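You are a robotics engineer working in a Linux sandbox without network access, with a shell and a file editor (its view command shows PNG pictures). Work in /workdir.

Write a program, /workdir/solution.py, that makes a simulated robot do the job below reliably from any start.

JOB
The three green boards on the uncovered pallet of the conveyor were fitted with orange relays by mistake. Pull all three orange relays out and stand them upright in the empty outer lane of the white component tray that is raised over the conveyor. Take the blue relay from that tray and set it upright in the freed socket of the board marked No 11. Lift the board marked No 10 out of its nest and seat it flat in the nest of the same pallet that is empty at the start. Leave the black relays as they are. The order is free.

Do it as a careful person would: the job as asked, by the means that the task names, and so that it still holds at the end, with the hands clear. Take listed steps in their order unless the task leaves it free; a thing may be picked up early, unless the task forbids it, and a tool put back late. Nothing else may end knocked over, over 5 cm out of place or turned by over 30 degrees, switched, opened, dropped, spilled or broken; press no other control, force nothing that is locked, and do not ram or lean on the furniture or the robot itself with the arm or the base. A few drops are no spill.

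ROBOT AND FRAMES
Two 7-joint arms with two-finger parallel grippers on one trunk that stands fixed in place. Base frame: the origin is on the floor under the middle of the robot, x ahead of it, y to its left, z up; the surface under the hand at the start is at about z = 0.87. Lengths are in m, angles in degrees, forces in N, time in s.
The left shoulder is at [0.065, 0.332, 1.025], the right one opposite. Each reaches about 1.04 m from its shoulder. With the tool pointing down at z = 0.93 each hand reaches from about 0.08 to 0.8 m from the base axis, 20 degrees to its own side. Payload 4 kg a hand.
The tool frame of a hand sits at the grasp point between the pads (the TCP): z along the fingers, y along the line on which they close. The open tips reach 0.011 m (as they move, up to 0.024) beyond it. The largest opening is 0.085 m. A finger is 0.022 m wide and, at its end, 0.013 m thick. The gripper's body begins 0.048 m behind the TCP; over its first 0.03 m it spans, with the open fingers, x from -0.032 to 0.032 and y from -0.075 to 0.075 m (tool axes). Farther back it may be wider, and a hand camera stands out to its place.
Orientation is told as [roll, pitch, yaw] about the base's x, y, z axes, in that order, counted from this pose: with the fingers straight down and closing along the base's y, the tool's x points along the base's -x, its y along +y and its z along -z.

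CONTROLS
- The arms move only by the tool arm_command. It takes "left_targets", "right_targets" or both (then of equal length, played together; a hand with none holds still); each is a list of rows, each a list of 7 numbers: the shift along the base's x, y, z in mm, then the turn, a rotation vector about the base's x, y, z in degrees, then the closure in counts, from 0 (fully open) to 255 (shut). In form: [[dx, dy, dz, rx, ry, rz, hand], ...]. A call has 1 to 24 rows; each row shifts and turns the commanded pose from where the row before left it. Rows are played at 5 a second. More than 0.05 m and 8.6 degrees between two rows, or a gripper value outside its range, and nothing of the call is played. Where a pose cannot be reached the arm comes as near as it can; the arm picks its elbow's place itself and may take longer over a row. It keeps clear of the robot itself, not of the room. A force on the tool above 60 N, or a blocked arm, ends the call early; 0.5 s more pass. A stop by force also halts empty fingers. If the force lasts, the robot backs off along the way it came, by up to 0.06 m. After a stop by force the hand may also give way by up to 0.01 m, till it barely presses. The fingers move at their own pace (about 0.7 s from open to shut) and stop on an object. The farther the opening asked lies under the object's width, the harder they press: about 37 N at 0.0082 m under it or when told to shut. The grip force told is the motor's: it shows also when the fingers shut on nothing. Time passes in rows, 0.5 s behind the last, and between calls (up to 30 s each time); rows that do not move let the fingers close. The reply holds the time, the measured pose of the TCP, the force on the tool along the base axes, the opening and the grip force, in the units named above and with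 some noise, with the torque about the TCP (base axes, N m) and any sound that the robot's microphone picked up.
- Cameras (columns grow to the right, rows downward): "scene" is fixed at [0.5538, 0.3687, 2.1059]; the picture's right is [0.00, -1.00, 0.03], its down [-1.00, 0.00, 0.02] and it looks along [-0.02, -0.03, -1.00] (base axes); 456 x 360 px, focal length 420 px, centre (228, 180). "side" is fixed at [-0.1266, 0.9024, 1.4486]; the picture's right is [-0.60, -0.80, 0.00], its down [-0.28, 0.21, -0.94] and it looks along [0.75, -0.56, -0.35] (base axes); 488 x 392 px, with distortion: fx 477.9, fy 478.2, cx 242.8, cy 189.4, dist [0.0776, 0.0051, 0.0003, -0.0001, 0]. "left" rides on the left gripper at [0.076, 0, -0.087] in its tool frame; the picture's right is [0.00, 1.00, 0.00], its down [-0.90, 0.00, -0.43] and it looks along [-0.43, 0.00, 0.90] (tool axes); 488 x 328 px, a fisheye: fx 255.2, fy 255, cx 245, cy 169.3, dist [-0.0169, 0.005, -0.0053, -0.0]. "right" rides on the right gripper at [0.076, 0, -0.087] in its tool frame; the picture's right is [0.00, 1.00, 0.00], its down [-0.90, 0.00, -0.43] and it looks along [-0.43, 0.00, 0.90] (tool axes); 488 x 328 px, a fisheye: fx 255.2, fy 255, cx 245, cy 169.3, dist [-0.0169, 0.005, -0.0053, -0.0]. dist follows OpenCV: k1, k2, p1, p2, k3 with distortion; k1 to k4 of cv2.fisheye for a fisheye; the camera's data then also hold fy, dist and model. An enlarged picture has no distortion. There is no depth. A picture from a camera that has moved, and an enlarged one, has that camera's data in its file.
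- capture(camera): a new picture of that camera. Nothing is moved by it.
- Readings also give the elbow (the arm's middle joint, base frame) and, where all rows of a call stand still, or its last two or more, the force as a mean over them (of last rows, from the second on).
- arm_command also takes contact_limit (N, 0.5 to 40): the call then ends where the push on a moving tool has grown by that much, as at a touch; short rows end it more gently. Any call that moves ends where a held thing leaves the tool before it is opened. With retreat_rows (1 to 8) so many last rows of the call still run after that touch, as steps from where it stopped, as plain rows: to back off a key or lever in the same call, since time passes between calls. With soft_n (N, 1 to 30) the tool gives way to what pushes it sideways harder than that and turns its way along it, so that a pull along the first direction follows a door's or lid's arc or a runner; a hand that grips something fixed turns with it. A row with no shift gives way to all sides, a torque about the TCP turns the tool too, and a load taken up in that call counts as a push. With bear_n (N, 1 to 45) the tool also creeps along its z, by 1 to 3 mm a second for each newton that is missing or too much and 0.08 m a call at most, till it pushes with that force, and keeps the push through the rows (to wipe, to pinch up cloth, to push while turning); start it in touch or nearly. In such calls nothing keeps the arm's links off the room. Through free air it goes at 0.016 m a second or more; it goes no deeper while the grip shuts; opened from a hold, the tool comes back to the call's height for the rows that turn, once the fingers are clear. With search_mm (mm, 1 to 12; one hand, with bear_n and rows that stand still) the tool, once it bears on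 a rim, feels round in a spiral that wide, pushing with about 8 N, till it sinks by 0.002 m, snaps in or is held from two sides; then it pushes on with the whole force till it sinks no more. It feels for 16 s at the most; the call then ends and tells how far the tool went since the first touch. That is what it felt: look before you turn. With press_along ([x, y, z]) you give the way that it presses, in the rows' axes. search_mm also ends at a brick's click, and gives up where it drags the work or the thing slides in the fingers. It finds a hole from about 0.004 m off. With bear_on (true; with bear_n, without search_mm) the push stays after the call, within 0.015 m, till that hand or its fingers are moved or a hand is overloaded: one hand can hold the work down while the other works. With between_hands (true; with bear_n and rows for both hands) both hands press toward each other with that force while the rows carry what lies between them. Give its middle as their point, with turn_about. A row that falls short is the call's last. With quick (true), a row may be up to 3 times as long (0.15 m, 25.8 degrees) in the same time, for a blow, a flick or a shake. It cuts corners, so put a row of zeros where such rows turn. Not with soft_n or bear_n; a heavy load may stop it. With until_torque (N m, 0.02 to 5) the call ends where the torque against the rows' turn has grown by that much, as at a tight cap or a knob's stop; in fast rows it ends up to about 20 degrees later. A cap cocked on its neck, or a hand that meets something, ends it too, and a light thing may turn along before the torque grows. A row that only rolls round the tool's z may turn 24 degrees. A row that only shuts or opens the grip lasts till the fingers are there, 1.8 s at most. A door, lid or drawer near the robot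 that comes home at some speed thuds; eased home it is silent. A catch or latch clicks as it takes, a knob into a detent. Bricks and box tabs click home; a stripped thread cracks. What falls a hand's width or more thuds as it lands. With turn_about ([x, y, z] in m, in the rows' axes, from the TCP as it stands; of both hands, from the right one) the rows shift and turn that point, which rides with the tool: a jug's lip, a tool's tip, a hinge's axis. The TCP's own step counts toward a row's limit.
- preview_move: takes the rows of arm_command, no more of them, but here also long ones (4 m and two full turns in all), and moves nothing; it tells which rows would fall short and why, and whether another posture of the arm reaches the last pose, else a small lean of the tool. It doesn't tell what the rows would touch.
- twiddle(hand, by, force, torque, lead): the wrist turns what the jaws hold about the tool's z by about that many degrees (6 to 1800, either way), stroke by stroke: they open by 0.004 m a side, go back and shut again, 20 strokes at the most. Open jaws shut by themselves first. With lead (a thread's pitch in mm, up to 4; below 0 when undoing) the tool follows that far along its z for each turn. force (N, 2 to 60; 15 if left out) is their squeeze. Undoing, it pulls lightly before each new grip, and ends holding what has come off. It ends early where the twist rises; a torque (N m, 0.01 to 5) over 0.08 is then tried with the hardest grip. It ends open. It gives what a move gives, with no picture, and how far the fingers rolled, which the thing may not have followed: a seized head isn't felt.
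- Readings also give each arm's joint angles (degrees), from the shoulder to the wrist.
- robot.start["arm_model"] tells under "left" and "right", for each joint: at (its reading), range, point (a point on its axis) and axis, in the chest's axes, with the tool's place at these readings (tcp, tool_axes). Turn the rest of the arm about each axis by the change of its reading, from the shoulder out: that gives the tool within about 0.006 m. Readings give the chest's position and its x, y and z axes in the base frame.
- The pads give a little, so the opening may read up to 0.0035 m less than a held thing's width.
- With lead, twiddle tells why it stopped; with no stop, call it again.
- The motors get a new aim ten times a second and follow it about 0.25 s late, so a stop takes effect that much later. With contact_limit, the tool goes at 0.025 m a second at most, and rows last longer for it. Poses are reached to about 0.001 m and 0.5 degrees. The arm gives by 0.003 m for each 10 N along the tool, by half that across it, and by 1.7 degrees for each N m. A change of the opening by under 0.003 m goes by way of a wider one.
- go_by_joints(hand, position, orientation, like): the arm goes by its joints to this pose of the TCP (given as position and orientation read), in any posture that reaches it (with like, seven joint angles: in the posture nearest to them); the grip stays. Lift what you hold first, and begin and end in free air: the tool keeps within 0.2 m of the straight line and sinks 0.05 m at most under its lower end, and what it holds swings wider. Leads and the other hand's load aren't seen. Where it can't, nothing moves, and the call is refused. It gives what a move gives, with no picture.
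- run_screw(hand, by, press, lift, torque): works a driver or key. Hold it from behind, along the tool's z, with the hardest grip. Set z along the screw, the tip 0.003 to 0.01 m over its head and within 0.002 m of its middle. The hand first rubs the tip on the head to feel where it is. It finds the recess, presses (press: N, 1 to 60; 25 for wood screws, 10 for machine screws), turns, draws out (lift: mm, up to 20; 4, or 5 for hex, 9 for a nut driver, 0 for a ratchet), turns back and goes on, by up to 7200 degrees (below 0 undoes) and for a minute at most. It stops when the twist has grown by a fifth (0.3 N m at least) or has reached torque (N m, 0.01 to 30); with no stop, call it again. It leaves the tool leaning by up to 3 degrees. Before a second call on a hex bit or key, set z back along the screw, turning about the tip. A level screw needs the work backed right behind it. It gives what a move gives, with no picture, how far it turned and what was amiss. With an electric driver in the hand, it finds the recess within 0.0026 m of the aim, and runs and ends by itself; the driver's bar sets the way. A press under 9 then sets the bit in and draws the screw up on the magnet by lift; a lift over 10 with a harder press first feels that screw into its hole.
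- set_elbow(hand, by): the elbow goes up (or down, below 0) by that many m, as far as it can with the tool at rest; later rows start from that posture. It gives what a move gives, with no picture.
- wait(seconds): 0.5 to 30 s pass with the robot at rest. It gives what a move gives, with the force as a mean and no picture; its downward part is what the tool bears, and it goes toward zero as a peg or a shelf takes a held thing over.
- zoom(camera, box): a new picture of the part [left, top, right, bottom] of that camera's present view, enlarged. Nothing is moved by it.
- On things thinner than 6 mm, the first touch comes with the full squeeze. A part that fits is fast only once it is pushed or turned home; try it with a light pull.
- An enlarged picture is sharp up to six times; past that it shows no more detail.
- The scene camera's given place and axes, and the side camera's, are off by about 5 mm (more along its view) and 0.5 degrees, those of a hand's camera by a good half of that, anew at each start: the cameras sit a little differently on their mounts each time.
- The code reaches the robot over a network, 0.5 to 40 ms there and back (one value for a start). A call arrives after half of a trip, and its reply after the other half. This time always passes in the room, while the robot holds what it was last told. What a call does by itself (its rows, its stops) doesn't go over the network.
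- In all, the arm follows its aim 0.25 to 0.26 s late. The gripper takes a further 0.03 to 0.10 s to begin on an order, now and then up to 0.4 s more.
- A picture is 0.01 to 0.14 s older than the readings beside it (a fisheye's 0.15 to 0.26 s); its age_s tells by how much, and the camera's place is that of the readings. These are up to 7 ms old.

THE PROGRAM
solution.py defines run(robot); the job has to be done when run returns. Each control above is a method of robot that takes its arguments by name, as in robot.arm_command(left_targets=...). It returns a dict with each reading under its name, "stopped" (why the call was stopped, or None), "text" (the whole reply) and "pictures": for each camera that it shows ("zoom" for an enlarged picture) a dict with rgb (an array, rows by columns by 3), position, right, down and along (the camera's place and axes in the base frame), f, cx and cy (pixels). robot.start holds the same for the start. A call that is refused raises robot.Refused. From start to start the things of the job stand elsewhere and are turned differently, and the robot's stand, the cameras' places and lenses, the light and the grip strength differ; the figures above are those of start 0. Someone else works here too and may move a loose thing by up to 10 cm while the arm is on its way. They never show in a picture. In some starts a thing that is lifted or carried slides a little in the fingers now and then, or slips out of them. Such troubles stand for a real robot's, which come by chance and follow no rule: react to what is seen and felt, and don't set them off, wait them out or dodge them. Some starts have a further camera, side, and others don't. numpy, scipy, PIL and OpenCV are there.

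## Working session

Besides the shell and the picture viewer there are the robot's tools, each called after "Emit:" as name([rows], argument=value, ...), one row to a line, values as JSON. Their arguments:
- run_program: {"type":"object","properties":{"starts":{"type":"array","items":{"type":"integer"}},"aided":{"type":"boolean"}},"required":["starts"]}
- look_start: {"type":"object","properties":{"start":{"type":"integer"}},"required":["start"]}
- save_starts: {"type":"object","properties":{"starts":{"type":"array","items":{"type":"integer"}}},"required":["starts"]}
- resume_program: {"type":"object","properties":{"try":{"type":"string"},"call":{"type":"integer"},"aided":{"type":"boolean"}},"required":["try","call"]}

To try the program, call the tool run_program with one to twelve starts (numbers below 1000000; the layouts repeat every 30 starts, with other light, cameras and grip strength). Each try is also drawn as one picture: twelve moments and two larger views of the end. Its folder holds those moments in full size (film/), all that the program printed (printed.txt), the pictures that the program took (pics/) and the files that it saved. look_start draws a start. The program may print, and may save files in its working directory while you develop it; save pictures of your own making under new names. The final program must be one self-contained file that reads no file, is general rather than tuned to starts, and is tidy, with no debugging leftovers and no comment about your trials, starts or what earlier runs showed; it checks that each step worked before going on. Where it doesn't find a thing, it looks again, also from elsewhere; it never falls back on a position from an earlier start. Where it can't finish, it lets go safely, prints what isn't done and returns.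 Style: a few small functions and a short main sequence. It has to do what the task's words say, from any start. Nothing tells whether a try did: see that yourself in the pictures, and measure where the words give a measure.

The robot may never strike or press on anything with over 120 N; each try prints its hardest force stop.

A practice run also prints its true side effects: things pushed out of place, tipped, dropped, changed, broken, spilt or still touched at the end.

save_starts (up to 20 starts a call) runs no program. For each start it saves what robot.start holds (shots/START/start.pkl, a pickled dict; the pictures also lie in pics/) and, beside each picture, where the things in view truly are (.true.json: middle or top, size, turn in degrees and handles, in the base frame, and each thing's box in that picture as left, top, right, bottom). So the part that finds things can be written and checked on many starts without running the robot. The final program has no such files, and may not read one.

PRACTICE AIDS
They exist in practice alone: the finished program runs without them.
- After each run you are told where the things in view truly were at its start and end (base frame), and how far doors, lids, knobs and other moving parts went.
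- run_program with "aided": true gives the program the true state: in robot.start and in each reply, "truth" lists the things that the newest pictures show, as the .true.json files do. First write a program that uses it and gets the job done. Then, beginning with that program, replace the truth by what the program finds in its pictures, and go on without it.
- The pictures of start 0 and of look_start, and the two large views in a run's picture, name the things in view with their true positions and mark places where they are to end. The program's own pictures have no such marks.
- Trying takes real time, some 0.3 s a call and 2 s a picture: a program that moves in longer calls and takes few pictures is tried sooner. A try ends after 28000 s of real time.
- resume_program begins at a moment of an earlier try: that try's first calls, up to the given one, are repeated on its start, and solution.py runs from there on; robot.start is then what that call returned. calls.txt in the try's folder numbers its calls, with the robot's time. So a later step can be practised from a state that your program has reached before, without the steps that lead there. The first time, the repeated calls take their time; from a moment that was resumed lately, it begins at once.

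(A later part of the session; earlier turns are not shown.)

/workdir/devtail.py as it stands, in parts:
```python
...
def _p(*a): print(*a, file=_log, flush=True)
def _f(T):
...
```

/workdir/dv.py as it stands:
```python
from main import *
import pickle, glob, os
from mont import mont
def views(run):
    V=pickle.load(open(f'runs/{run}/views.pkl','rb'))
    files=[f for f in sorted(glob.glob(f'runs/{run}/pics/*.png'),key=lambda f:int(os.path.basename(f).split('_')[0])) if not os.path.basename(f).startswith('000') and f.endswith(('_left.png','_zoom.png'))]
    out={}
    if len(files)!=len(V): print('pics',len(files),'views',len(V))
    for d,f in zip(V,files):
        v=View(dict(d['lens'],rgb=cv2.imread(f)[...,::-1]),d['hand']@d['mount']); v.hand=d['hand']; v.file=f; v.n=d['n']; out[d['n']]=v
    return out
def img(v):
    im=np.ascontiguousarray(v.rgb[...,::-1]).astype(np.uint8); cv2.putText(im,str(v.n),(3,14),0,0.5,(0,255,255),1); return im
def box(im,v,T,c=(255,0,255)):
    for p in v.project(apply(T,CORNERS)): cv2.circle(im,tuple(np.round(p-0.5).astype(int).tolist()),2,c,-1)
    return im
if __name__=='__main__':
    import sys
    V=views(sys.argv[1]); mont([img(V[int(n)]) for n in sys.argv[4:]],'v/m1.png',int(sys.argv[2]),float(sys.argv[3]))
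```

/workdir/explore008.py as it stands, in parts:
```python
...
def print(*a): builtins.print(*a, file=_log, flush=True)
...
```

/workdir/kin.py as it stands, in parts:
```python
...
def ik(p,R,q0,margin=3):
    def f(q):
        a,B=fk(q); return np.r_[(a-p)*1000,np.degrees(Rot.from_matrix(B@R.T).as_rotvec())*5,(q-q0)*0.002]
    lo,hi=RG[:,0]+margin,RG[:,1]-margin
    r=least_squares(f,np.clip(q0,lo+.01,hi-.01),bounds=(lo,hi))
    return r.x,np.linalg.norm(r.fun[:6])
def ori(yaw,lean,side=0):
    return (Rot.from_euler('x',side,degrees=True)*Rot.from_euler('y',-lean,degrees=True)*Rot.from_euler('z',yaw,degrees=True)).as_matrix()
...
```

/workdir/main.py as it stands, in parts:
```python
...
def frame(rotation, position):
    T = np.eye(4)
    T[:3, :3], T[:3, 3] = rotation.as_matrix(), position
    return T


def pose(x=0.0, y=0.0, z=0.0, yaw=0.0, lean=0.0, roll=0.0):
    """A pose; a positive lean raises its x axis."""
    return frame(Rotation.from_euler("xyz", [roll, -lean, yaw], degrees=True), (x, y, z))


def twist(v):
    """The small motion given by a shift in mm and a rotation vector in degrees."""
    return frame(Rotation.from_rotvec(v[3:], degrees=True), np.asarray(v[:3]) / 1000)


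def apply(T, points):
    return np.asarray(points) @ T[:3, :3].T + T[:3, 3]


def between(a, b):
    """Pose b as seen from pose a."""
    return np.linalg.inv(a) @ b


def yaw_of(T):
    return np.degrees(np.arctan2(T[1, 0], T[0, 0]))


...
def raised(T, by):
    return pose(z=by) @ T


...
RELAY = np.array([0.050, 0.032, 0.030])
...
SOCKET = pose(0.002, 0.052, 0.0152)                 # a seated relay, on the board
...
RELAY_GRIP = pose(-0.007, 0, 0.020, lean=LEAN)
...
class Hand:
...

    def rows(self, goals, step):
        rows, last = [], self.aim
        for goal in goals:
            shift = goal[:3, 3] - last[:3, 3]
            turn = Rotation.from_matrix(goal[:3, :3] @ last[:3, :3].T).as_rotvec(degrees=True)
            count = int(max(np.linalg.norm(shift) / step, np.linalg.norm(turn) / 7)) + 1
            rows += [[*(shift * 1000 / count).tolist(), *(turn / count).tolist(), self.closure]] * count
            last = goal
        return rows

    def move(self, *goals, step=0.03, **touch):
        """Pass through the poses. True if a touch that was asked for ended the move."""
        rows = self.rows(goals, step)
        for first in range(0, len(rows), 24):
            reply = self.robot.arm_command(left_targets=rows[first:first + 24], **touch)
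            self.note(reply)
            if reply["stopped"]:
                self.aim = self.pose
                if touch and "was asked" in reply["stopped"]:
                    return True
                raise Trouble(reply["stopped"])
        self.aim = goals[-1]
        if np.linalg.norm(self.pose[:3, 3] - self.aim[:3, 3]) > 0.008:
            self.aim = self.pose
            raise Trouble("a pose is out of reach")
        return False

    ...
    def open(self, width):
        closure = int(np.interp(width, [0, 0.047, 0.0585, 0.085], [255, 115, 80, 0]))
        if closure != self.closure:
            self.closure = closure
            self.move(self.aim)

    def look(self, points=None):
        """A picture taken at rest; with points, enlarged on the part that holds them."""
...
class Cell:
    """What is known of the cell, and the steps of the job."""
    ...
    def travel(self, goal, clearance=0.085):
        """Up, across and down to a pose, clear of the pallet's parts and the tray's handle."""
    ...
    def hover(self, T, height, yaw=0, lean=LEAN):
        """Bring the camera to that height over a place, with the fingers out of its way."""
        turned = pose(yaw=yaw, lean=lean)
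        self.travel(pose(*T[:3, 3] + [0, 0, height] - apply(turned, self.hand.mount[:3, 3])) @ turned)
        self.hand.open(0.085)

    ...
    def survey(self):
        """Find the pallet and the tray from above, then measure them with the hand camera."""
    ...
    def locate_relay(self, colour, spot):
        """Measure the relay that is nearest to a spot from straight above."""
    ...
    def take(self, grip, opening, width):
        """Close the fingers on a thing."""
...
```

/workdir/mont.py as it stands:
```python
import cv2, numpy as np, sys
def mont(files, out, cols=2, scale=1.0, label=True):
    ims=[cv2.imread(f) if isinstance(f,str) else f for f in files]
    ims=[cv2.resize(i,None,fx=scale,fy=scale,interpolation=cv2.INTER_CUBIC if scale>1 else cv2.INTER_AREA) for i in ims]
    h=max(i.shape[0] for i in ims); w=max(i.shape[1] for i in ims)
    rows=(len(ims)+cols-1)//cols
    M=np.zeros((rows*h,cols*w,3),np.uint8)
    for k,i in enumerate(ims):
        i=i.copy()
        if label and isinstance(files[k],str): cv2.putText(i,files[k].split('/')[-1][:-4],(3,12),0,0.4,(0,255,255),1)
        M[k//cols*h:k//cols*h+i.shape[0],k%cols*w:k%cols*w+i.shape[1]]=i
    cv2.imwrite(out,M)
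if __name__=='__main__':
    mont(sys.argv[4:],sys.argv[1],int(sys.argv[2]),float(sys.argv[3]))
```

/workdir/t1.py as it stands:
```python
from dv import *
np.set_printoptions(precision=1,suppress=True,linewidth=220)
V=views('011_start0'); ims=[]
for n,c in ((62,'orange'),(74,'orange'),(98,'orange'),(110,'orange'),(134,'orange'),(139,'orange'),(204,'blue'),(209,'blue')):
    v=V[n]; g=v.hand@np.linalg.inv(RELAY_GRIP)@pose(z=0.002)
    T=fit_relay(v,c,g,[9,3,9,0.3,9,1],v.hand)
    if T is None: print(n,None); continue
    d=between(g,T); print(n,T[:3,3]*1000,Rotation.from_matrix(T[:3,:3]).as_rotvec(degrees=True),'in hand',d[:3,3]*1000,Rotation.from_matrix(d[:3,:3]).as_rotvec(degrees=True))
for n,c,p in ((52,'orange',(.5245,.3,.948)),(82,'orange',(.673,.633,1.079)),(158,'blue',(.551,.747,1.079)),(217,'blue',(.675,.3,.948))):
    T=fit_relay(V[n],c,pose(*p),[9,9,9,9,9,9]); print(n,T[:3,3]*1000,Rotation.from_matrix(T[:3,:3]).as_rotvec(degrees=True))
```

```bash
cd /workdir && cat runs/012_start0/printed.txt | head -40; grep -n "truth\|raised\|seat\|take" runs/012_start0/log.txt | cut -c1-230 | head -90
```

```text
Could not place the blue relay at [0.55 0.75]: stopped in row 10 (left hand): the held thing left the tool; the commanded pose is now the measured one
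Could not place the blue relay at [0.57 0.67]: the blue relay is not where it was
Could not place the blue relay at [0.57 0.67]: the blue relay is not where it was
Could not place the blue relay at [0.57 0.67]: the blue relay is not where it was
Could not place the blue relay at [0.57 0.66]: the blue relay is not where it was
Not done: place the blue relay at [0.57 0.67]
1:      truth 1 [('relay', 524, 300, 948, -90, 0), ('relay', 674, 300, 948, -90, 0), ('relay', 524, 113, 948, -90, 0), ('relay', 551, 747, 1079, -90, 0), ('circu', 522, 61, 941, -90, 0), ('circu', 522, 248, 941, -90, 0)]
5:      truth 2 [('circu', 672, 248, 941, -90, 0)]
42:  * open_jobs [] -> [[place the orange relay at [0.53 0.3 ], ], [place the orange relay at [0.67 0.3 ], ], [place the orange relay at [0.53 0.11], ], [place the blue relay at [0.55 0.75], ], [seat board No 10 in the empty nest,
51:      truth 60 [('relay', 525, 300, 948, -90, 0)]
52:  * take [, <517.3 299.5 967.9 | r-0.1 l30.0 y0.1>, 0.047, 0.032] -> None
54:      truth 61 [('relay', 524, 300, 972, -90, 0)]
56:      truth 62 [('relay', 675, 631, 1102, -88, 0)]
59:      truth 65 [('relay', 674, 632, 1087, -88, 0)]
60:      truth 66 [('relay', 675, 633, 1088, -88, 0)]
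61:      truth 68 [('relay', 674, 631, 1089, -88, 0)]
62:      truth 69 [('relay', 675, 632, 1089, -88, 0)]
63:      truth 71 [('relay', 675, 633, 1089, -88, 0)]
64:      truth 73 [('relay', 675, 631, 1088, -88, 0)]
66:      truth 74 [('relay', 674, 632, 1079, -88, 0)]
67:      truth 75 [('relay', 674, 631, 1079, -88, 0)]
69:  * seat [, <-3.5 -0.2 -20.3 | r0.1 l-29.9 y-0.1>, <674.3 631.5 1079.0 | r0.0 l-0.0 y2.0>, ] -> None
84:  * take [, <667.4 299.4 967.7 | r-0.1 l30.1 y0.1>, 0.047, 0.032] -> None
86:      truth 95 [('relay', 675, 299, 973, -90, 0)]
88:      truth 96 [('relay', 606, 629, 1106, -88, 0)]
89:      truth 97 [('relay', 606, 629, 1105, -88, 0)]
92:      truth 99 [('relay', 608, 630, 1089, -88, 0)]
93:      truth 100 [('relay', 609, 630, 1089, -88, 0)]
94:      truth 101 [('relay', 610, 630, 1089, -88, 0)]
96:      truth 102 [('relay', 610, 630, 1079, -88, 0)]
98:  * seat [, <-3.2 -1.0 -20.2 | r0.1 l-29.7 y0.1>, <609.4 629.2 1079.0 | r0.0 l-0.0 y2.0>, ] -> None
113:      truth 122 [('relay', 525, 113, 948, -90, 0), ('circu', 523, 61, 941, -90, 0)]
114:  * take [, <517.4 112.6 968.0 | r-0.2 l30.0 y0.1>, 0.047, 0.032] -> None
116:      truth 123 [('relay', 523, 112, 972, -90, 0)]
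118:      truth 124 [('relay', 546, 625, 1105, -88, 0)]
119:      truth 126 [('relay', 551, 747, 1079, -90, 0)]
122:      truth 127 [('relay', 546, 627, 1090, -89, 1)]
123:      truth 128 [('relay', 545, 627, 1089, -88, 0), ('circu', 522, 61, 941, -90, 0)]
124:      truth 129 [('relay', 545, 628, 1089, -88, 0)]
125:      truth 132 [('relay', 545, 628, 1090, -88, 0)]
126:      truth 133 [('relay', 545, 627, 1089, -89, 0)]
127:      truth 134 [('relay', 545, 628, 1087, -88, 1)]
129:      truth 135 [('relay', 544, 629, 1079, -88, 0)]
131:  * seat [, <-5.0 -0.0 -20.7 | r0.5 l-30.1 y0.2>, <544.4 626.9 1079.0 | r0.0 l-0.0 y2.0>, ] -> None
132:      truth 138 [('relay', 544, 629, 1079, -89, 0)]
140:      truth 146 [('circu', 672, 248, 941, -90, 0), ('circu', 522, 248, 941, -90, 0)]
151:  * take [, <543.8 746.9 1099.1 | r0.2 l30.0 y-0.0>, 0.047, 0.032] -> None
153:      truth 161 [('relay', 550, 746, 1103, -90, 0)]
155:      truth 162 [('relay', 611, 628, 1079, -86, 0), ('relay', 544, 626, 1079, -89, 0), ('relay', 570, 659, 1099, -91, 40)]
157:      truth 164 [('relay', 674, 631, 1079, -88, 0)]
174:  * open_jobs [] -> [[place the blue relay at [0.57 0.67], ], [seat board No 10 in the empty nest, ]]
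189:  ! locate_relay raised the blue relay is not where it was
206:  * open_jobs [] -> [[place the blue relay at [0.57 0.67], ], [seat board No 10 in the empty nest, ]]
221:  ! locate_relay raised the blue relay is not where it was
238:  * open_jobs [] -> [[place the blue relay at [0.57 0.67], ], [seat board No 10 in the empty nest, ]]
253:  ! locate_relay raised the blue relay is not where it was
270:  * open_jobs [] -> [[place the blue relay at [0.57 0.67], ], [seat board No 10 in the empty nest, ]]
276:      truth 315 [('circu', 523, 60, 941, -90, 0)]
277:  * take [, <478.8 48.2 962.7 | r0.3 l0.1 y0.0>, 0.059, 0.044] -> None
279:      truth 316 [('circu', 523, 60, 965, -90, 0)]
281:      truth 317 [('circu', 674, 62, 964, -90, 0)]
282:      truth 318 [('circu', 674, 62, 965, -90, 0)]
284:      truth 320 [('circu', 674, 63, 951, -90, 0)]
285:      truth 321 [('circu', 673, 62, 952, -90, 0)]
286:      truth 322 [('circu', 672, 62, 951, -90, 0)]
288:      truth 323 [('circu', 673, 62, 941, -90, 0)]
290:  * seat [, <43.9 11.9 -29.2 | r0.0 l-0.2 y-0.4>, <672.2 61.2 933.0 | r0.0 l-0.0 y0.0>, ] -> None
325:  ! locate_relay raised the blue relay is not where it was
```

View /workdir/start0/pics/000_side.png

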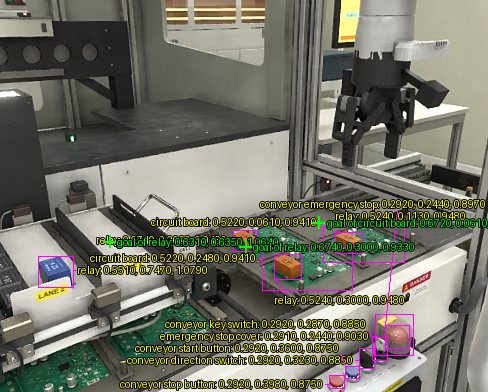

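```bash
cd /workdir && python3 -c "
from dv import *
V=views('012_start1'); print(sorted(V)[:30])
ks=sorted(V)
mont([img(V[k]) for k in (ks[1],ks[3],ks[5],ks[9],ks[10],ks[12])],'v/m1.png',3,1.0)
"; sed -n 1,12p runs/012_start1/log.txt | cut -c1-200
```

```text
[5, 8, 11, 14, 17, 20, 23, 26, 29, 33, 36, 39, 42, 45, 48, 50, 53, 55, 65, 70, 76, 78, 81, 83, 92, 97, 103, 105, 108, 110]
      truth 1 [('relay', 524, 300, 948, -90, 0), ('relay', 674, 300, 948, -90, 0), ('relay', 524, 113, 948, -90, 0), ('relay', 551, 714, 1079, -90, 0), ('circu', 522, 61, 941, -90, 0), ('circu', 522, 
  * find_pattern [view?] -> [0.669, <602.4 157.7 933.0 | r0.0 l-0.0 y0.0>]
  * find_pattern [view?] -> [0.751, <641.2 659.2 1064.0 | r0.0 l-0.0 y0.0>]
2 go_ 7.8 [0.4998, 0.2702, 1.1903] [0.1, 30.0, -179.9] F [-0.4, 0.7, 0.4] w 0.0853 q [-3, -3, -13, 90, 5, 63, -12] 
      truth 2 [('circu', 672, 248, 941, -90, 0)]
3 arm 9.6 [0.5643, 0.2508, 1.0921] [-0.3, 21.9, 180.0] F [0.7, 0.6, -0.2] w 0.0853 q [1, 13, -14, 88, 10, 59, -17] 
  * find_pattern [view5] -> [0.952, <520.6 245.2 933.0 | r0.0 l-0.0 y0.0>]
  * find_pattern [view5] -> [0.933, <672.2 245.3 933.0 | r0.0 l-0.0 y0.0>]
6 arm 12.8 [0.5646, 0.0642, 1.0931] [-0.3, 22.0, -180.0] F [0.5, -0.1, 0.9] w 0.0853 q [25, 23, -15, 74, 21, 68, -43] 
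  * find_pattern [view8] -> [0.923, <520.5 57.7 933.0 | r0.0 l-0.0 y0.0>]
  * find_pattern [view8] -> [0.000, <664.1 16.4 933.0 | r0.0 l-0.0 y-12.0>]
9 arm 16.6 [0.5775, 0.1131, 1.078] [0.0, 14.9, -120.0] F [0.6, 0.6, -0.1] w 0.0853 q [31, 35, 0, 53, 15, 92, -90] 
```

View /workdir/v/m1.png

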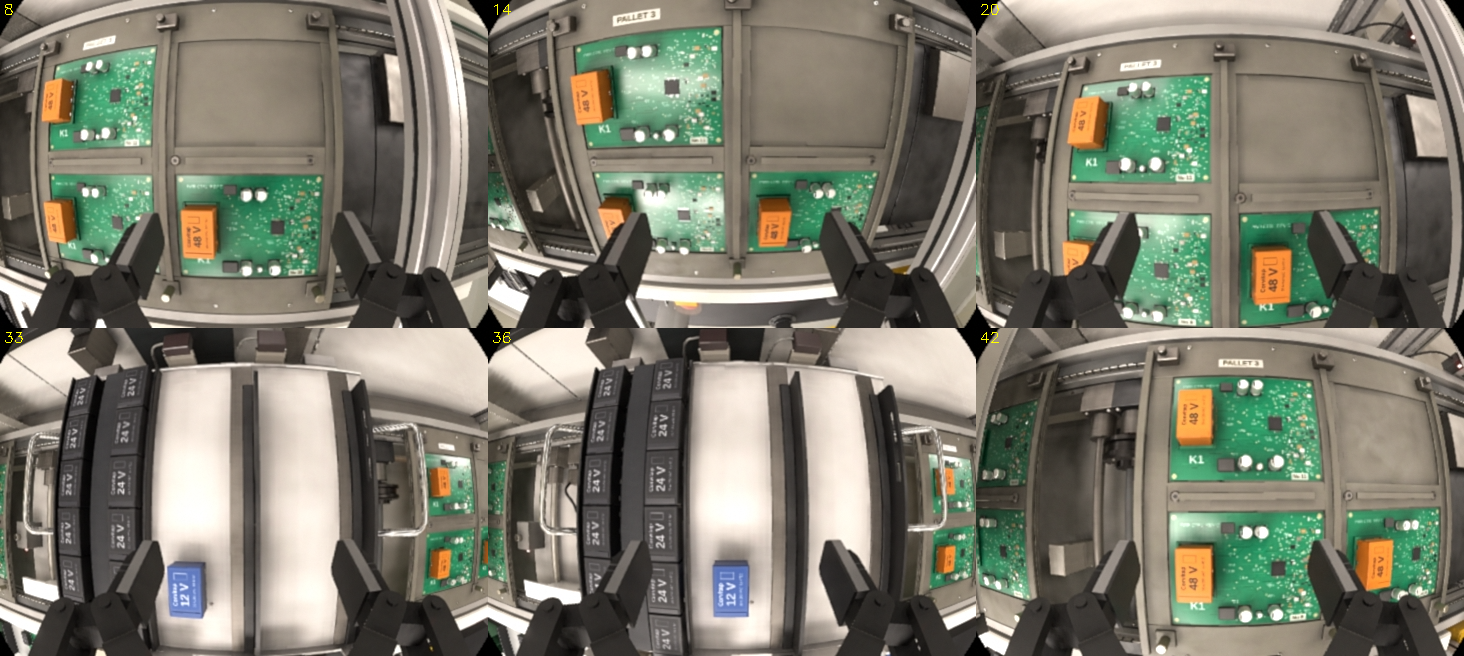

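```bash
cd /workdir && cat > exp1.py <<'EOF'

def level_frame(relay, axis, sign):
    y = sign * relay[:3, axis]
    x = np.cross(y, [0, 0, 1]); x /= np.linalg.norm(x)
    T = relay.copy(); T[:3, :3] = np.column_stack([x, y, np.cross(x, y)])
    return T
BOX = np.array([[x, y, z] for x in (-0.025, 0.025) for y in (-0.016, 0.016) for z in (-0.015, 0.015)])
def shots(cell, at):
    for dx, dy, lean in ((0, 0, 30), (-0.09, 0, 30), (0, 0.09, 30), (0, -0.09, 30), (0.08, 0, 10)):
        cell.hover(pose(*at[:3, 3] + [dx, dy, 0]), 0.17, lean=lean)
        v = cell.hand.look(at[:3, 3] + BOX / BOX.__abs__() * 0.025)
        _p('shot', v.n, dx, dy)
def turn(cell, relay, axis, lean0, lean1, place):
    hand = cell.hand
    L = max((level_frame(relay, axis, s) for s in (1, -1)), key=lambda T: T[0, 0] + 0.3 * T[1, 0])
    grip = L @ pose(z=0.008) @ pose(lean=lean0) @ pose(z=0.014)
    cell.take(grip, RELAY[axis] + 0.016, RELAY[axis])
    held = between(hand.pose, relay)
    hand.move(raised(hand.aim, 0.024), step=0.008)
    H = pose(lean=lean1); R = H @ held
    low = (BOX @ R[:3, :3].T)[:, 2].min()
    H = pose(*place[:3, 3] + [0, 0, -low] - R[:3, 3]) @ H
    cell.travel(raised(H, 0.015))
    _p('touched', hand.move(raised(H, -0.01), step=0.002, contact_limit=3), _f(hand.pose), _f(H))
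    out = hand.pose @ held
    hand.open(RELAY[axis] + 0.016)
    hand.move(raised(hand.aim, 0.06), step=0.015)
    R = np.round(out[:3, :3] / 1.42 + 1e-9 * 0) if False else out[:3, :3]
    k = np.argmax(abs(R[2])); u = R[:, k] * np.sign(R[2, k]); w = np.cross(u, [0, 0, 1]); a = np.arccos(u[2])
    fix = Rotation.from_rotvec(w / np.linalg.norm(w) * a)
    c = out[:3, 3]; corners = apply(out, BOX); p = corners[np.argsort(corners[:, 2])[:2]].mean(0)
    out = frame(fix * Rotation.from_matrix(R), p + fix.apply(c - p))
    _p('expected', _f(out))
    return out
def run(robot):
    cell = Cell(robot); cell.survey(); hand = cell.hand
    place = cell.nest @ pose(-0.01, 0, -0.002)
    relay = cell.locate_relay('orange', cell.boards[10] @ SOCKET)
    shots(cell, relay)
    relay = turn(cell, relay, 0, 0, 52, place); shots(cell, relay)
    relay = turn(cell, relay, 0, -10, 52, place); shots(cell, relay)
    relay = turn(cell, relay, 0, 40, -15, place); shots(cell, relay)
    relay = turn(cell, relay, 0, 40, -15, place); shots(cell, relay)
    # drops over the gap
    for n, (b, x, y) in enumerate(((9, 0.56, 0.43), (11, 0.66, 0.40), (None, 0.6, 0.48))):
        relay = cell.locate_relay('orange', relay if b is None else cell.boards[None if b == 9 else b] @ SOCKET)
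        cell.take(relay @ RELAY_GRIP if abs(yaw_of(relay)) < 45 else pose(*relay[:3, 3]) @ RELAY_GRIP, 0.07, RELAY[1] if abs(yaw_of(relay)) < 45 else RELAY[0])
        hand.move(raised(hand.aim, 0.05), pose(x, y, 1.15, lean=30))
        hand.open(0.085); hand.look(); hand.look(); robot.capture(camera='scene')
EOF
python3 - <<'EOF'
import re
m=open('/workdir/main.py').read(); e=open('/workdir/exp1.py').read(); t=open('/workdir/devtail.py').read()
open('/workdir/solution.py','w').write(m+e+t)
EOF
python3 -c "import solution" && echo ok
python3 - <<'EOF'
from kin import *
for p in [(0.66,0.06,0.965),(0.66,0.11,0.965),(0.61,0.06,0.965),(0.52,0.06,0.965),(0.47,0.06,0.965),(0.66,0.06,1.02)]:
    print(p)
    for lean in (-20,-15,-10,0,40,52):
        q,e=ik(np.array(p),ori(180,lean),np.array([10,30,0,60,0,80,0.]))
        print('   ',lean,np.round(q),round(e,1))
print(RG)
EOF
```

```text
ok
(0.66, 0.06, 0.965)
    -20 [ 20.  67. -10.  11.   1. 114. -25.] 43.6
    -15 [ 21.  68.  -8.   8.   2. 114. -24.] 26.9
    -10 [ 22.  69.  -7.   5.   3. 114. -24.] 10.3
    0 [ 25.  55.   2.  34.  -2.  91. -23.] 0.0
    40 [ 54.  35.  33.  93.   6.  22. -38.] 0.0
    52 [  23.   34.  -20.  102.   96.   39. -116.] 0.0
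(0.66, 0.11, 0.965)
    -20 [ 16.  66.  -8.  14.   1. 114. -21.] 34.0
    -15 [ 17.  66.  -6.  12.   1. 114. -20.] 16.6
    -10 [ 19.  66.   0.  11.  -4. 113. -20.] 0.0
    0 [ 21.  51.   2.  43.  -2.  87. -19.] 0.0
    40 [ 50.  31.  32.  99.   4.  17. -31.] 0.0
    52 [   9.   34.  -33.  107.  104.   42. -117.] 0.0
(0.61, 0.06, 0.965)
    -20 [ 21.  64. -10.  18.   1. 114. -27.] 15.2
    -15 [ 23.  63.  -1.  18.  -6. 113. -25.] 0.0
    -10 [ 24.  56.   1.  33.  -5. 100. -24.] 0.0
    0 [ 27.  46.   2.  52.  -2.  82. -25.] 0.0
    40 [ 64.  31.  40. 102.   6.  19. -40.] 0.0
    52 [  23.   32.  -26.  110.   99.   44. -122.] 0.0
(0.52, 0.06, 0.965)
    -20 [ 25.  49.  -1.  50.  -8. 100. -26.] 0.0
    -15 [ 26.  45.  -0.  57.  -6.  92. -26.] 0.0
    -10 [ 28.  41.   0.  63.  -5.  85. -27.] 0.0
    0 [ 31.  34.   1.  74.  -1.  72. -30.] 0.0
    40 [ 87.  28.  57. 114.   4.  17. -43.] 0.0
    52 [  29.   26.  -30.  121.   97.   51. -131.] 0.0
(0.47, 0.06, 0.965)
    -20 [ 27.  42.  -2.  64.  -8.  92. -27.] 0.0
    -15 [ 28.  38.  -1.  69.  -7.  86. -28.] 0.0
    -10 [ 30.  35.  -1.  74.  -5.  80. -29.] 0.0
    0 [ 33.  28.  -0.  84.   0.  68. -33.] 0.0
    40 [  49.   17.   -3.  119.   64.   35. -104.] 0.0
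    52 [  35.   23.  -29.  126.   93.   54. -136.] 0.0
(0.66, 0.06, 1.02)
    -20 [ 19.  62. -11.  14.   1. 114. -26.] 59.5
    -15 [ 21.  62.  -8.  11.   1. 114. -25.] 42.7
    -10 [ 22.  63.  -6.   9.   1. 114. -25.] 26.0
    0 [ 24.  57.   2.  19.  -2. 104. -24.] 0.0
    40 [ 48.  29.  23.  88.  17.  31. -44.] 0.0
    52 [ 72.  36.  55. 100.  -6.  11. -30.] 0.0
[[-175.  175.]
 [-126.  126.]
 [-175.  175.]
 [   2.  145.]
 [-175.  175.]
 [-117.  117.]
 [-175.  175.]]
```

```bash
cd /workdir && python3 - <<'EOF'
from kin import *
def ori2(yaw,lean): return (Rot.from_euler('xyz',[0,lean,180+yaw],degrees=True)).as_matrix()
for yaw in (-90,-60,90,60):
  for p in [(0.66,0.06,0.965),(0.66,0.06,1.02),(0.47,0.06,0.965)]:
    print(yaw,p)
    q=np.array([25,40,0,60,0,70,-25.-yaw])
    for lean in (-20,-10,0,20,40,55):
        q,e=ik(np.array(p),ori2(yaw,lean),q)
        print('   ',lean,np.round(q),round(e,1))
EOF
```

```text
-90 (0.66, 0.06, 0.965)
    -20 [ 33.  69.  23.   6.  -3. 114.  66.] 7.4
    -10 [ 31.  62.  19.  20.  -7. 103.  67.] 0.0
    0 [ 28.  55.  15.  34. -12.  92.  70.] 0.0
    20 [ 18.  48.   7.  52. -25.  77.  82.] 0.0
    40 [  5.  47.  -2.  63. -41.  70.  98.] 0.0
    55 [ -3.  51. -10.  68. -52.  69. 110.] 0.0
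-90 (0.66, 0.06, 1.02)
    -20 [ 34.  64.  21.   9.  -1. 114.  67.] 22.3
    -10 [ 29.  63.  11.   6.  -1. 114.  66.] 7.7
    0 [ 25.  57.   7.  19.  -6. 104.  67.] 0.0
    20 [ 15.  47.  -1.  43. -19.  85.  76.] 0.0
    40 [  2.  45. -10.  57. -34.  74.  90.] 0.0
    55 [ -6.  48. -17.  64. -45.  71. 102.] 0.0
-90 (0.47, 0.06, 0.965)
    -20 [45. 38.  5. 71. 12. 85. 47.] 0.0
    -10 [40. 33.  3. 78.  7. 76. 51.] 0.0
    0 [33. 28.  0. 84. -0. 68. 57.] 0.0
    20 [ 17.  24.  -7.  96. -20.  54.  78.] 0.0
    40 [ -2.  26. -16. 105. -44.  50. 107.] 0.0
    55 [-14.  33. -22. 110. -60.  52. 129.] 0.0
-60 (0.66, 0.06, 0.965)
    -20 [ 30.  67.  13.  10.  -0. 114.  37.] 36.2
    -10 [ 27.  68.   9.   5.  -3. 114.  36.] 6.7
    0 [26. 55.  6. 34. -5. 91. 38.] 0.0
    20 [ 18.  41.  -0.  66. -15.  59.  48.] 0.0
    40 [ -0.  37. -19.  86. -32.  34.  71.] 0.0
    55 [-23.  48. -50.  97. -37.  15.  90.] 0.0
-60 (0.66, 0.06, 1.02)
    -20 [ 31.  62.  14.  13.   0. 114.  38.] 51.9
    -10 [ 27.  63.   7.   8.   0. 114.  36.] 22.3
    0 [ 25.  57.   4.  19.  -3. 104.  37.] 0.0
    20 [ 17.  39.  -2.  59. -13.  68.  45.] 0.0
    40 [  2.  33. -15.  81. -31.  42.  66.] 0.0
    55 [-18.  38. -39.  93. -47.  26.  91.] 0.0
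-60 (0.47, 0.06, 0.965)
    -20 [39. 42.  3. 62.  6. 94. 23.] 0.0
    -10 [37. 35.  2. 74.  3. 81. 24.] 0.0
    0 [33. 28.  0. 84. -0. 68. 27.] 0.0
    20 [ 22.  19.  -5. 104. -14.  42.  42.] 0.0
    40 [-21.  23. -50. 120. -30.  14.  66.] 0.0
    55 [-40.  44. -74. 131. -18. -11.  67.] 0.0
90 (0.66, 0.06, 0.965)
    -20 [  12.   48.   -9.   51.  -13.   75. -105.] 0.0
    -10 [  18.   51.   -4.   44.   -6.   82. -110.] 0.0
    0 [  24.   55.    1.   34.   -1.   91. -114.] 0.0
    20 [  33.   69.   23.    5.   -3.  114. -114.] 7.4
    40 [  42.   72.   39.   11.    0.  114. -112.] 36.5
    55 [  47.   76.   52.   14.    1.  114. -108.] 56.0
90 (0.66, 0.06, 1.02)
    -20 [  12.   47.   -8.   43.  -13.   84. -107.] 0.0
    -10 [  19.   51.   -4.   33.   -6.   92. -111.] 0.0
    0 [  24.   57.    1.   19.   -1.  104. -114.] 0.0
    20 [  34.   64.   21.    9.   -1.  114. -113.] 22.2
    40 [  43.   67.   41.   14.    1.  114. -109.] 49.0
    55 [  49.   72.   55.   16.    2.  114. -105.] 65.4
90 (0.47, 0.06, 0.965)
    -20 [  16.   24.   -9.   96.  -18.   54. -103.] 0.0
    -10 [  25.   25.   -4.   90.   -8.   60. -115.] 0.0
    0 [  33.   28.   -1.   84.    0.   68. -124.] 0.0
    20 [  45.   38.    5.   71.   12.   85. -133.] 0.0
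    40 [  53.   50.   10.   57.   20.  102. -135.] 0.0
    55 [  57.   60.   13.   47.   26.  114. -133.] 0.0
60 (0.66, 0.06, 0.965)
    -20 [ 13.  60.  -9.  27. -12.  98. -79.] 0.0
    -10 [ 18.  57.  -5.  31.  -6.  94. -81.] 0.0
    0 [ 24.  55.  -0.  34.   0.  91. -84.] 0.0
    20 [ 36.  54.   9.  39.  13.  88. -91.] 0.0
    40 [ 47.  58.  17.  41.  25.  88. -99.] 0.0
    55 [  53.   64.   23.   41.   33.   89. -104.] 0.0
60 (0.66, 0.06, 1.02)
    -20 [ 15.  65.   5.   5. -26. 114. -83.] 0.2
    -10 [ 21.  60.  10.  14. -19. 108. -81.] 0.0
    0 [ 27.  57.  15.  20. -13. 104. -81.] 0.0
    20 [ 39.  55.  24.  28.   0.  98. -85.] 0.0
    40 [ 49.  58.  33.  33.  13.  94. -90.] 0.0
    55 [ 56.  63.  39.  36.  21.  92. -94.] 0.0
60 (0.47, 0.06, 0.965)
    -20 [ 16.  31.  -8.  85. -17.  68. -76.] 0.0
    -10 [ 24.  29.  -5.  84.  -8.  67. -85.] 0.0
    0 [ 32.  28.  -2.  84.   1.  68. -94.] 0.0
    20 [  48.   32.    5.   82.   18.   72. -110.] 0.0
    40 [  61.   39.   11.   80.   30.   80. -122.] 0.0
    55 [  68.   46.   15.   78.   37.   86. -128.] 0.0
```

```bash
cd /workdir && python3 - <<'EOF'
s=open('main.py').read()
old=s[s.index("    def rows(self, goals, step):"):s.index("    def move(self, *goals")]
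new='''    def rows(self, goals, step):
        way = [self.aim]
        for goal in goals:
            start, end = numbers_of(way[-1]), numbers_of(goal)
            count = int(max(np.linalg.norm((end - start)[:3]) / step, abs(end - start)[3:].sum() / 8)) + 1
            way += [pose(*numbers) for numbers in np.linspace(start, end, count + 1)[1:]]
        return [[*(1000 * (b - a)[:3, 3]).tolist(), *turn_of(b @ a.T).tolist(), self.closure]
                for a, b in zip(way, way[1:])]

'''
new=new.replace("turn_of(b @ a.T)","turn_between(a, b)")
s=s.replace(old,new)
s=s.replace('''def twist(v):''','''def numbers_of(T):
    """The arguments of pose() that give T."""
    roll, pitch, yaw = Rotation.from_matrix(T[:3, :3]).as_euler("xyz", degrees=True)
    return np.r_[T[:3, 3], yaw, -pitch, roll]


def turn_between(a, b):
    return Rotation.from_matrix(b[:3, :3] @ a[:3, :3].T).as_rotvec(degrees=True)


def twist(v):''')
open('main.py','w').write(s)
e=open('exp1.py').read()
e=e.replace("key=lambda T: T[0, 0] + 0.3 * T[1, 0])","key=lambda T: T[0, 0] - 0.3 * T[1, 0])")
e=e.replace("H = pose(lean=lean1)","H = pose(yaw=-90 if lean1 >= 0 else 90, lean=lean1)")
e=e.replace("cell.nest @ pose(-0.01, 0, -0.002)","cell.nest @ pose(-0.015, 0.015, -0.002)")
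e=e.replace("0, 0, 52, place","0, 0, 55, place").replace("-10, 52","-5, 55").replace("40, -15","40, -25")
open('exp1.py','w').write(e)
open('solution.py','w').write(s+e+open('devtail.py').read())
EOF
python3 -c "import solution" && echo ok
```

```text
ok
```

Emit:
run_program(starts=[1], aided=true)

```text
start 1: the program ran to its end; ended at 257 s after 203 calls; force stops 0; side effects: orange relay tipped; stock relay tipped; stock relay tipped; orange relay was dropped, not set down; stock relay was dropped, not set down; picture: runs/013_start1/film.png
truly, at the start (base frame, m): relay middle [0.524, 0.3, 0.948], turned -90.0 degrees; third lane of the cell component tray top [0.631, 0.602, 1.064], turned -90.0 degrees; relay middle [0.674, 0.3, 0.948], turned -90.0 degrees; relay middle [0.524, 0.113, 0.948], turned -90.0 degrees; relay middle [0.551, 0.714, 1.079], turned -90.0 degrees; relay socket of board No 11 top [0.674, 0.3, 0.933], turned -90.0 degrees; circuit board middle [0.522, 0.061, 0.941], turned -90.0 degrees; back right nest of pallet 3 top [0.672, 0.061, 0.931], turned -90.0 degrees; main switch middle [0.295, -0.335, 0.79], turned to 90.0 degrees (shut 0.0, open 90.0); emergency stop cover middle [0.291, 0.244, 0.903], turned to -0.0 degrees (shut 0.0, open 135.0); conveyor direction switch middle [0.292, 0.323, 0.885], turned to 0.0 degrees (shut -45.0, open 45.0); conveyor emergency stop middle [0.292, 0.244, 0.897], slid to 0.0 (shut 0.0, open 0.007); conveyor key switch middle [0.292, 0.287, 0.885], turned to 0.0 degrees (shut 0.0, open 90.0); conveyor start button middle [0.292, 0.36, 0.875], slid to -0.0 (shut 0.0, open 0.004); conveyor stop button middle [0.292, 0.398, 0.875], slid to -0.0 (shut 0.0, open 0.004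); circuit board middle [0.522, 0.248, 0.941], turned -90.0 degrees
truly, at the end (base frame, m): relay middle [0.484, 0.421, 0.87], turned 90.0 degrees; third lane of the cell component tray top [0.631, 0.602, 1.064], turned -90.0 degrees; relay middle [0.704, 0.524, 0.955], turned 90.0 degrees; relay middle [0.657, 0.079, 0.946], turned 90.0 degrees; relay middle [0.551, 0.714, 1.079], turned -90.0 degrees; relay socket of board No 11 top [0.675, 0.3, 0.933], turned -90.0 degrees; circuit board middle [0.523, 0.061, 0.941], turned -90.0 degrees; back right nest of pallet 3 top [0.673, 0.061, 0.931], turned -90.0 degrees; circuit board middle [0.673, 0.248, 0.941], turned -90.0 degrees; circuit board middle [0.523, 0.248, 0.941], turned -90.0 degrees; board pallet middle [0.598, 0.162, 0.945], turned -90.0 degrees; circuit board middle [0.672, 0.603, 0.941], turned -90.0 degrees; circuit board middle [0.523, 0.602, 0.941], turned -90.0 degrees; main switch middle [0.295, -0.335, 0.79], turned to 90.0 degrees (shut 0.0, open 90.0); emergency stop cover middle [0.291, 0.244, 0.903], turned to -0.0 degrees (shut 0.0, open 135.0); conveyor emergency stop middle [0.292, 0.244, 0.897], slid to 0.0 (shut 0.0, open 0.007)
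truly, parts that move: main switch turns from 0 (shut) to 90 (open) degrees: 90 at the start, 90 to 90 on the way, 90 at the end; emergency stop cover turns from 0 (shut) to 135 (open) degrees: -0 at the start, -0 to -0 on the way, -0 at the end; conveyor direction switch turns from -45 (shut) to 45 (open) degrees: 0 at the start, 0 to 0 on the way, 0 at the end; conveyor emergency stop slides from 0 (shut) to 7 (open) mm: 0 at the start, 0 to 0 on the way, 0 at the end; conveyor key switch turns from 0 (shut) to 90 (open) degrees: 0 at the start, 0 to 0 on the way, 0 at the end; conveyor start button slides from 0 (shut) to 4 (open) mm: -0 at the start, -0 to -0 on the way, -0 at the end; conveyor stop button slides from 0 (shut) to 4 (open) mm: -0 at the start, -0 to -0 on the way, -0 at the end
Traceback (most recent call last):
  File "solution.py", line 745, in run
    try: _run(_Spy(robot))
         ~~~~^^^^^^^^^^^^^
  File "solution.py", line 684, in run
    relay = cell.locate_relay('orange', relay if b is None else cell.boards[None if b == 9 else b] @ SOCKET)
  File "solution.py", line 708, in w
    try: r = fn(*a, **k)
             ~~^^^^^^^^^
  File "solution.py", line 505, in locate_relay
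    raise Trouble(f"the {colour} relay is not where it was")
<run_path>.Trouble: the orange relay is not where it was
```

```bash
cd /workdir && grep -n "truth\|shot\|expected\|touched\|raised" runs/013_start1/log.txt | cut -c1-200 | grep -v "circu', 52. *$" | head -80; python3 -c "
from dv import *
import re
V=views('013_start1')
ks=[int(l.split()[1]) for l in open('runs/013_start1/log.txt') if l.startswith('shot')]
print(V[ks[0]].rgb.shape)
mont([cv2.resize(img(V[k]),(300,300),interpolation=cv2.INTER_AREA) for k in ks[:20]],'v/m1.png',5,1.0)
"
```

```text
5:      truth 2 [('circu', 672, 248, 941, -90, 0)]
31:shot 41 0 0
33:shot 44 -0.09 0
35:shot 47 0 0.09
37:shot 50 0 -0.09
39:shot 53 0.08 0
43:      truth 58 [('relay', 525, 300, 948, -90, 0), ('relay', 675, 300, 948, -90, 0), ('circu', 523, 61, 941, -90, 0), ('circu', 523, 248, 941, -90, 0), ('circu', 673, 248, 941, -90, 0)]
46:      truth 59 [('relay', 524, 113, 972, -90, 0)]
48:      truth 60 [('relay', 658, 78, 967, -90, 55)]
50:      truth 61 [('relay', 658, 77, 953, -90, 55)]
51:touched True <658.1 95.4 965.3 | r-0.1 l55.3 y-90.4> <657.4 94.7 964.9 | r0.0 l55.0 y-90.0>
52:      truth 62 [('relay', 658, 90, 947, -91, 90)]
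54:expected <657.8 89.0 947.1 | r-90.0 l-0.0 y-0.1>
56:shot 67 0 0
58:shot 70 -0.09 0
60:shot 73 0 0.09
62:shot 76 0 -0.09
64:shot 79 0.08 0
67:      truth 86 [('relay', 657, 90, 947, 27, 90)]
70:      truth 87 [('relay', 658, 91, 970, -16, 90)]
72:      truth 88 [('relay', 656, 78, 966, 90, 150)]
74:      truth 89 [('relay', 656, 77, 952, 90, 150)]
75:touched True <656.1 95.2 965.3 | r0.0 l54.8 y-89.8> <656.5 95.5 963.6 | r0.0 l55.0 y-90.0>
76:      truth 90 [('relay', 656, 87, 946, 90, 180)]
78:expected <657.0 85.9 947.2 | r180.0 l-0.0 y-0.2>
80:shot 95 0 0
82:shot 98 -0.09 0
84:shot 101 0 0.09
86:shot 104 0 -0.09
88:shot 107 0.08 0
92:      truth 114 [('relay', 657, 87, 946, 90, 180)]
95:      truth 115 [('relay', 657, 87, 970, 90, 180)]
97:      truth 116 [('relay', 650, 83, 997, -136, 134)]
99:      truth 117 [('relay', 657, 73, 965, -91, 117)]
101:      truth 118 [('relay', 658, 73, 952, -91, 117)]
102:touched True <657.6 88.4 969.1 | r0.0 l-24.8 y89.6> <657.0 89.1 967.4 | r0.0 l-25.0 y90.0>
103:      truth 119 [('relay', 657, 84, 947, 90, 90)]
105:expected <657.9 84.1 948.3 | r-90.0 l-0.0 y-180.0>
107:shot 124 0 0
109:shot 127 -0.09 0
111:shot 130 0 0.09
113:shot 133 0 -0.09
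115:shot 136 0.08 0
118:      truth 142 [('relay', 657, 84, 947, 67, 90)]
121:      truth 143 [('relay', 657, 84, 970, -9, 90)]
123:      truth 144 [('relay', 651, 85, 996, 44, 138)]
125:      truth 145 [('relay', 657, 75, 964, 90, 155), ('relay', 551, 714, 1079, -90, 0)]
127:      truth 146 [('relay', 657, 76, 951, 90, 155)]
128:touched True <657.2 90.4 968.2 | r0.1 l-25.1 y90.4> <658.0 89.5 967.5 | r0.0 l-25.0 y90.0>
129:      truth 147 [('relay', 657, 79, 946, 90, 180)]
131:      truth 148 [('relay', 525, 300, 948, -90, 0)]
132:expected <656.6 85.3 946.3 | r-180.0 l-0.0 y0.2>
134:      truth 149 [('relay', 675, 300, 948, -90, 0)]
135:      truth 150 [('circu', 523, 61, 941, -90, 0)]
136:      truth 151 [('circu', 523, 248, 941, -90, 0)]
137:      truth 152 [('circu', 673, 248, 941, -90, 0)]
138:shot 152 0 0
140:shot 155 -0.09 0
142:shot 158 0 0.09
144:shot 161 0 -0.09
146:shot 164 0.08 0
156:      truth 176 [('relay', 567, 430, 1130, -90, 0)]
158:      truth 177 [('relay', 484, 421, 870, 90, 135)]
167:      truth 194 [('relay', 668, 400, 1127, -90, 2)]
169:      truth 195 [('relay', 704, 524, 955, 90, 88)]
172:  ! locate_relay raised the orange relay is not where it was
(488, 488, 3)
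```

View /workdir/v/m1.png

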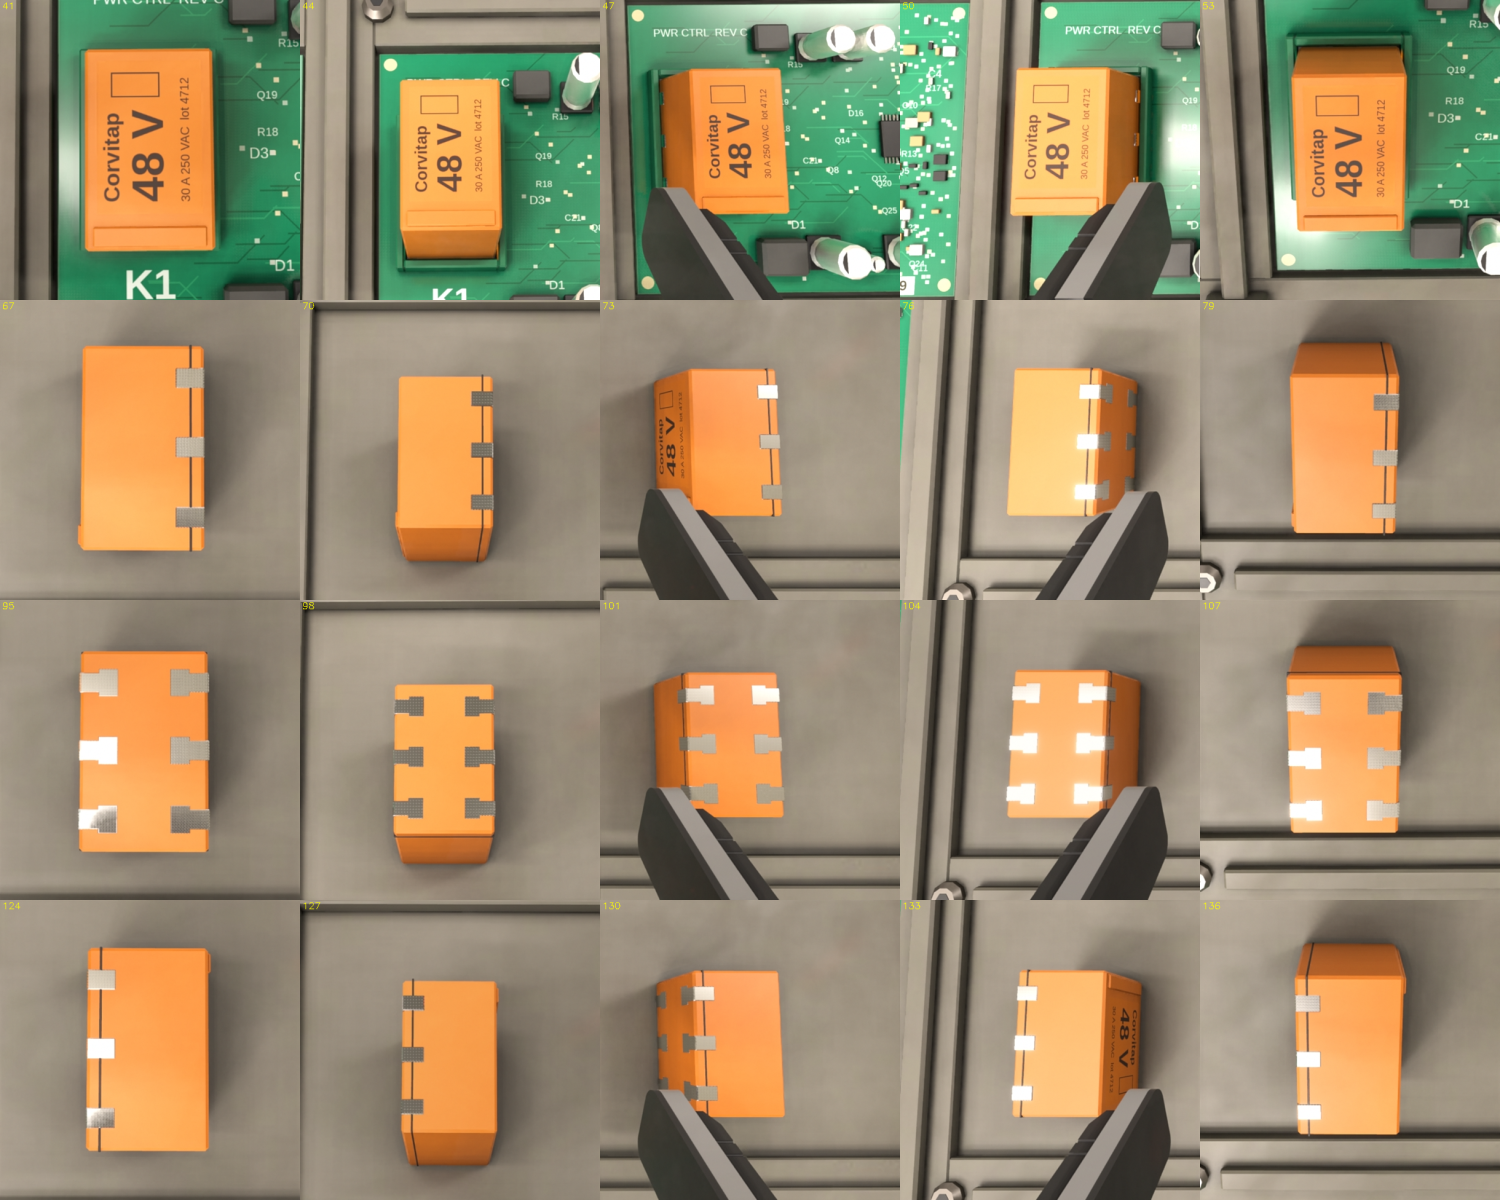

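```bash
cd /workdir && grep -n "reach\|short" runs/012_start3/log.txt | cut -c1-700 | head -5; grep -rn "preview" explore008.py core.py t1.py | head; grep -h -i -A3 "preview" runs/008_start0/log.txt | cut -c1-500 | head -20; python3 -c "
from dv import *
V=views('013_start1')
ks=sorted(V)[-8:]
print(ks)
mont([img(V[k]) for k in ks if V[k].rgb.shape[0]!=488][-6:],'v/m1.png',3,1.0)
"
```

```text
27:34 arm 46.5 [0.5947, 0.7764, 1.2025] [-0.5, 30.0, 179.7] F [-1.1, 0.2, 0.5] w 0.0851 q [-49, 52, 22, 2, -44, 105, 40]  left hand out of reach, approached as far as the arm can: row 3 (row 3: joint 4 at its end (1 is at the shoulder); short by 0.011 m and 0.0 degrees)
28:  ! open_jobs raised a pose is out of reach
51:    raise Trouble("a pose is out of reach")
52:<run_path>.Trouble: a pose is out of reach
[169, 179, 181, 185, 187, 197, 199, 203]
```

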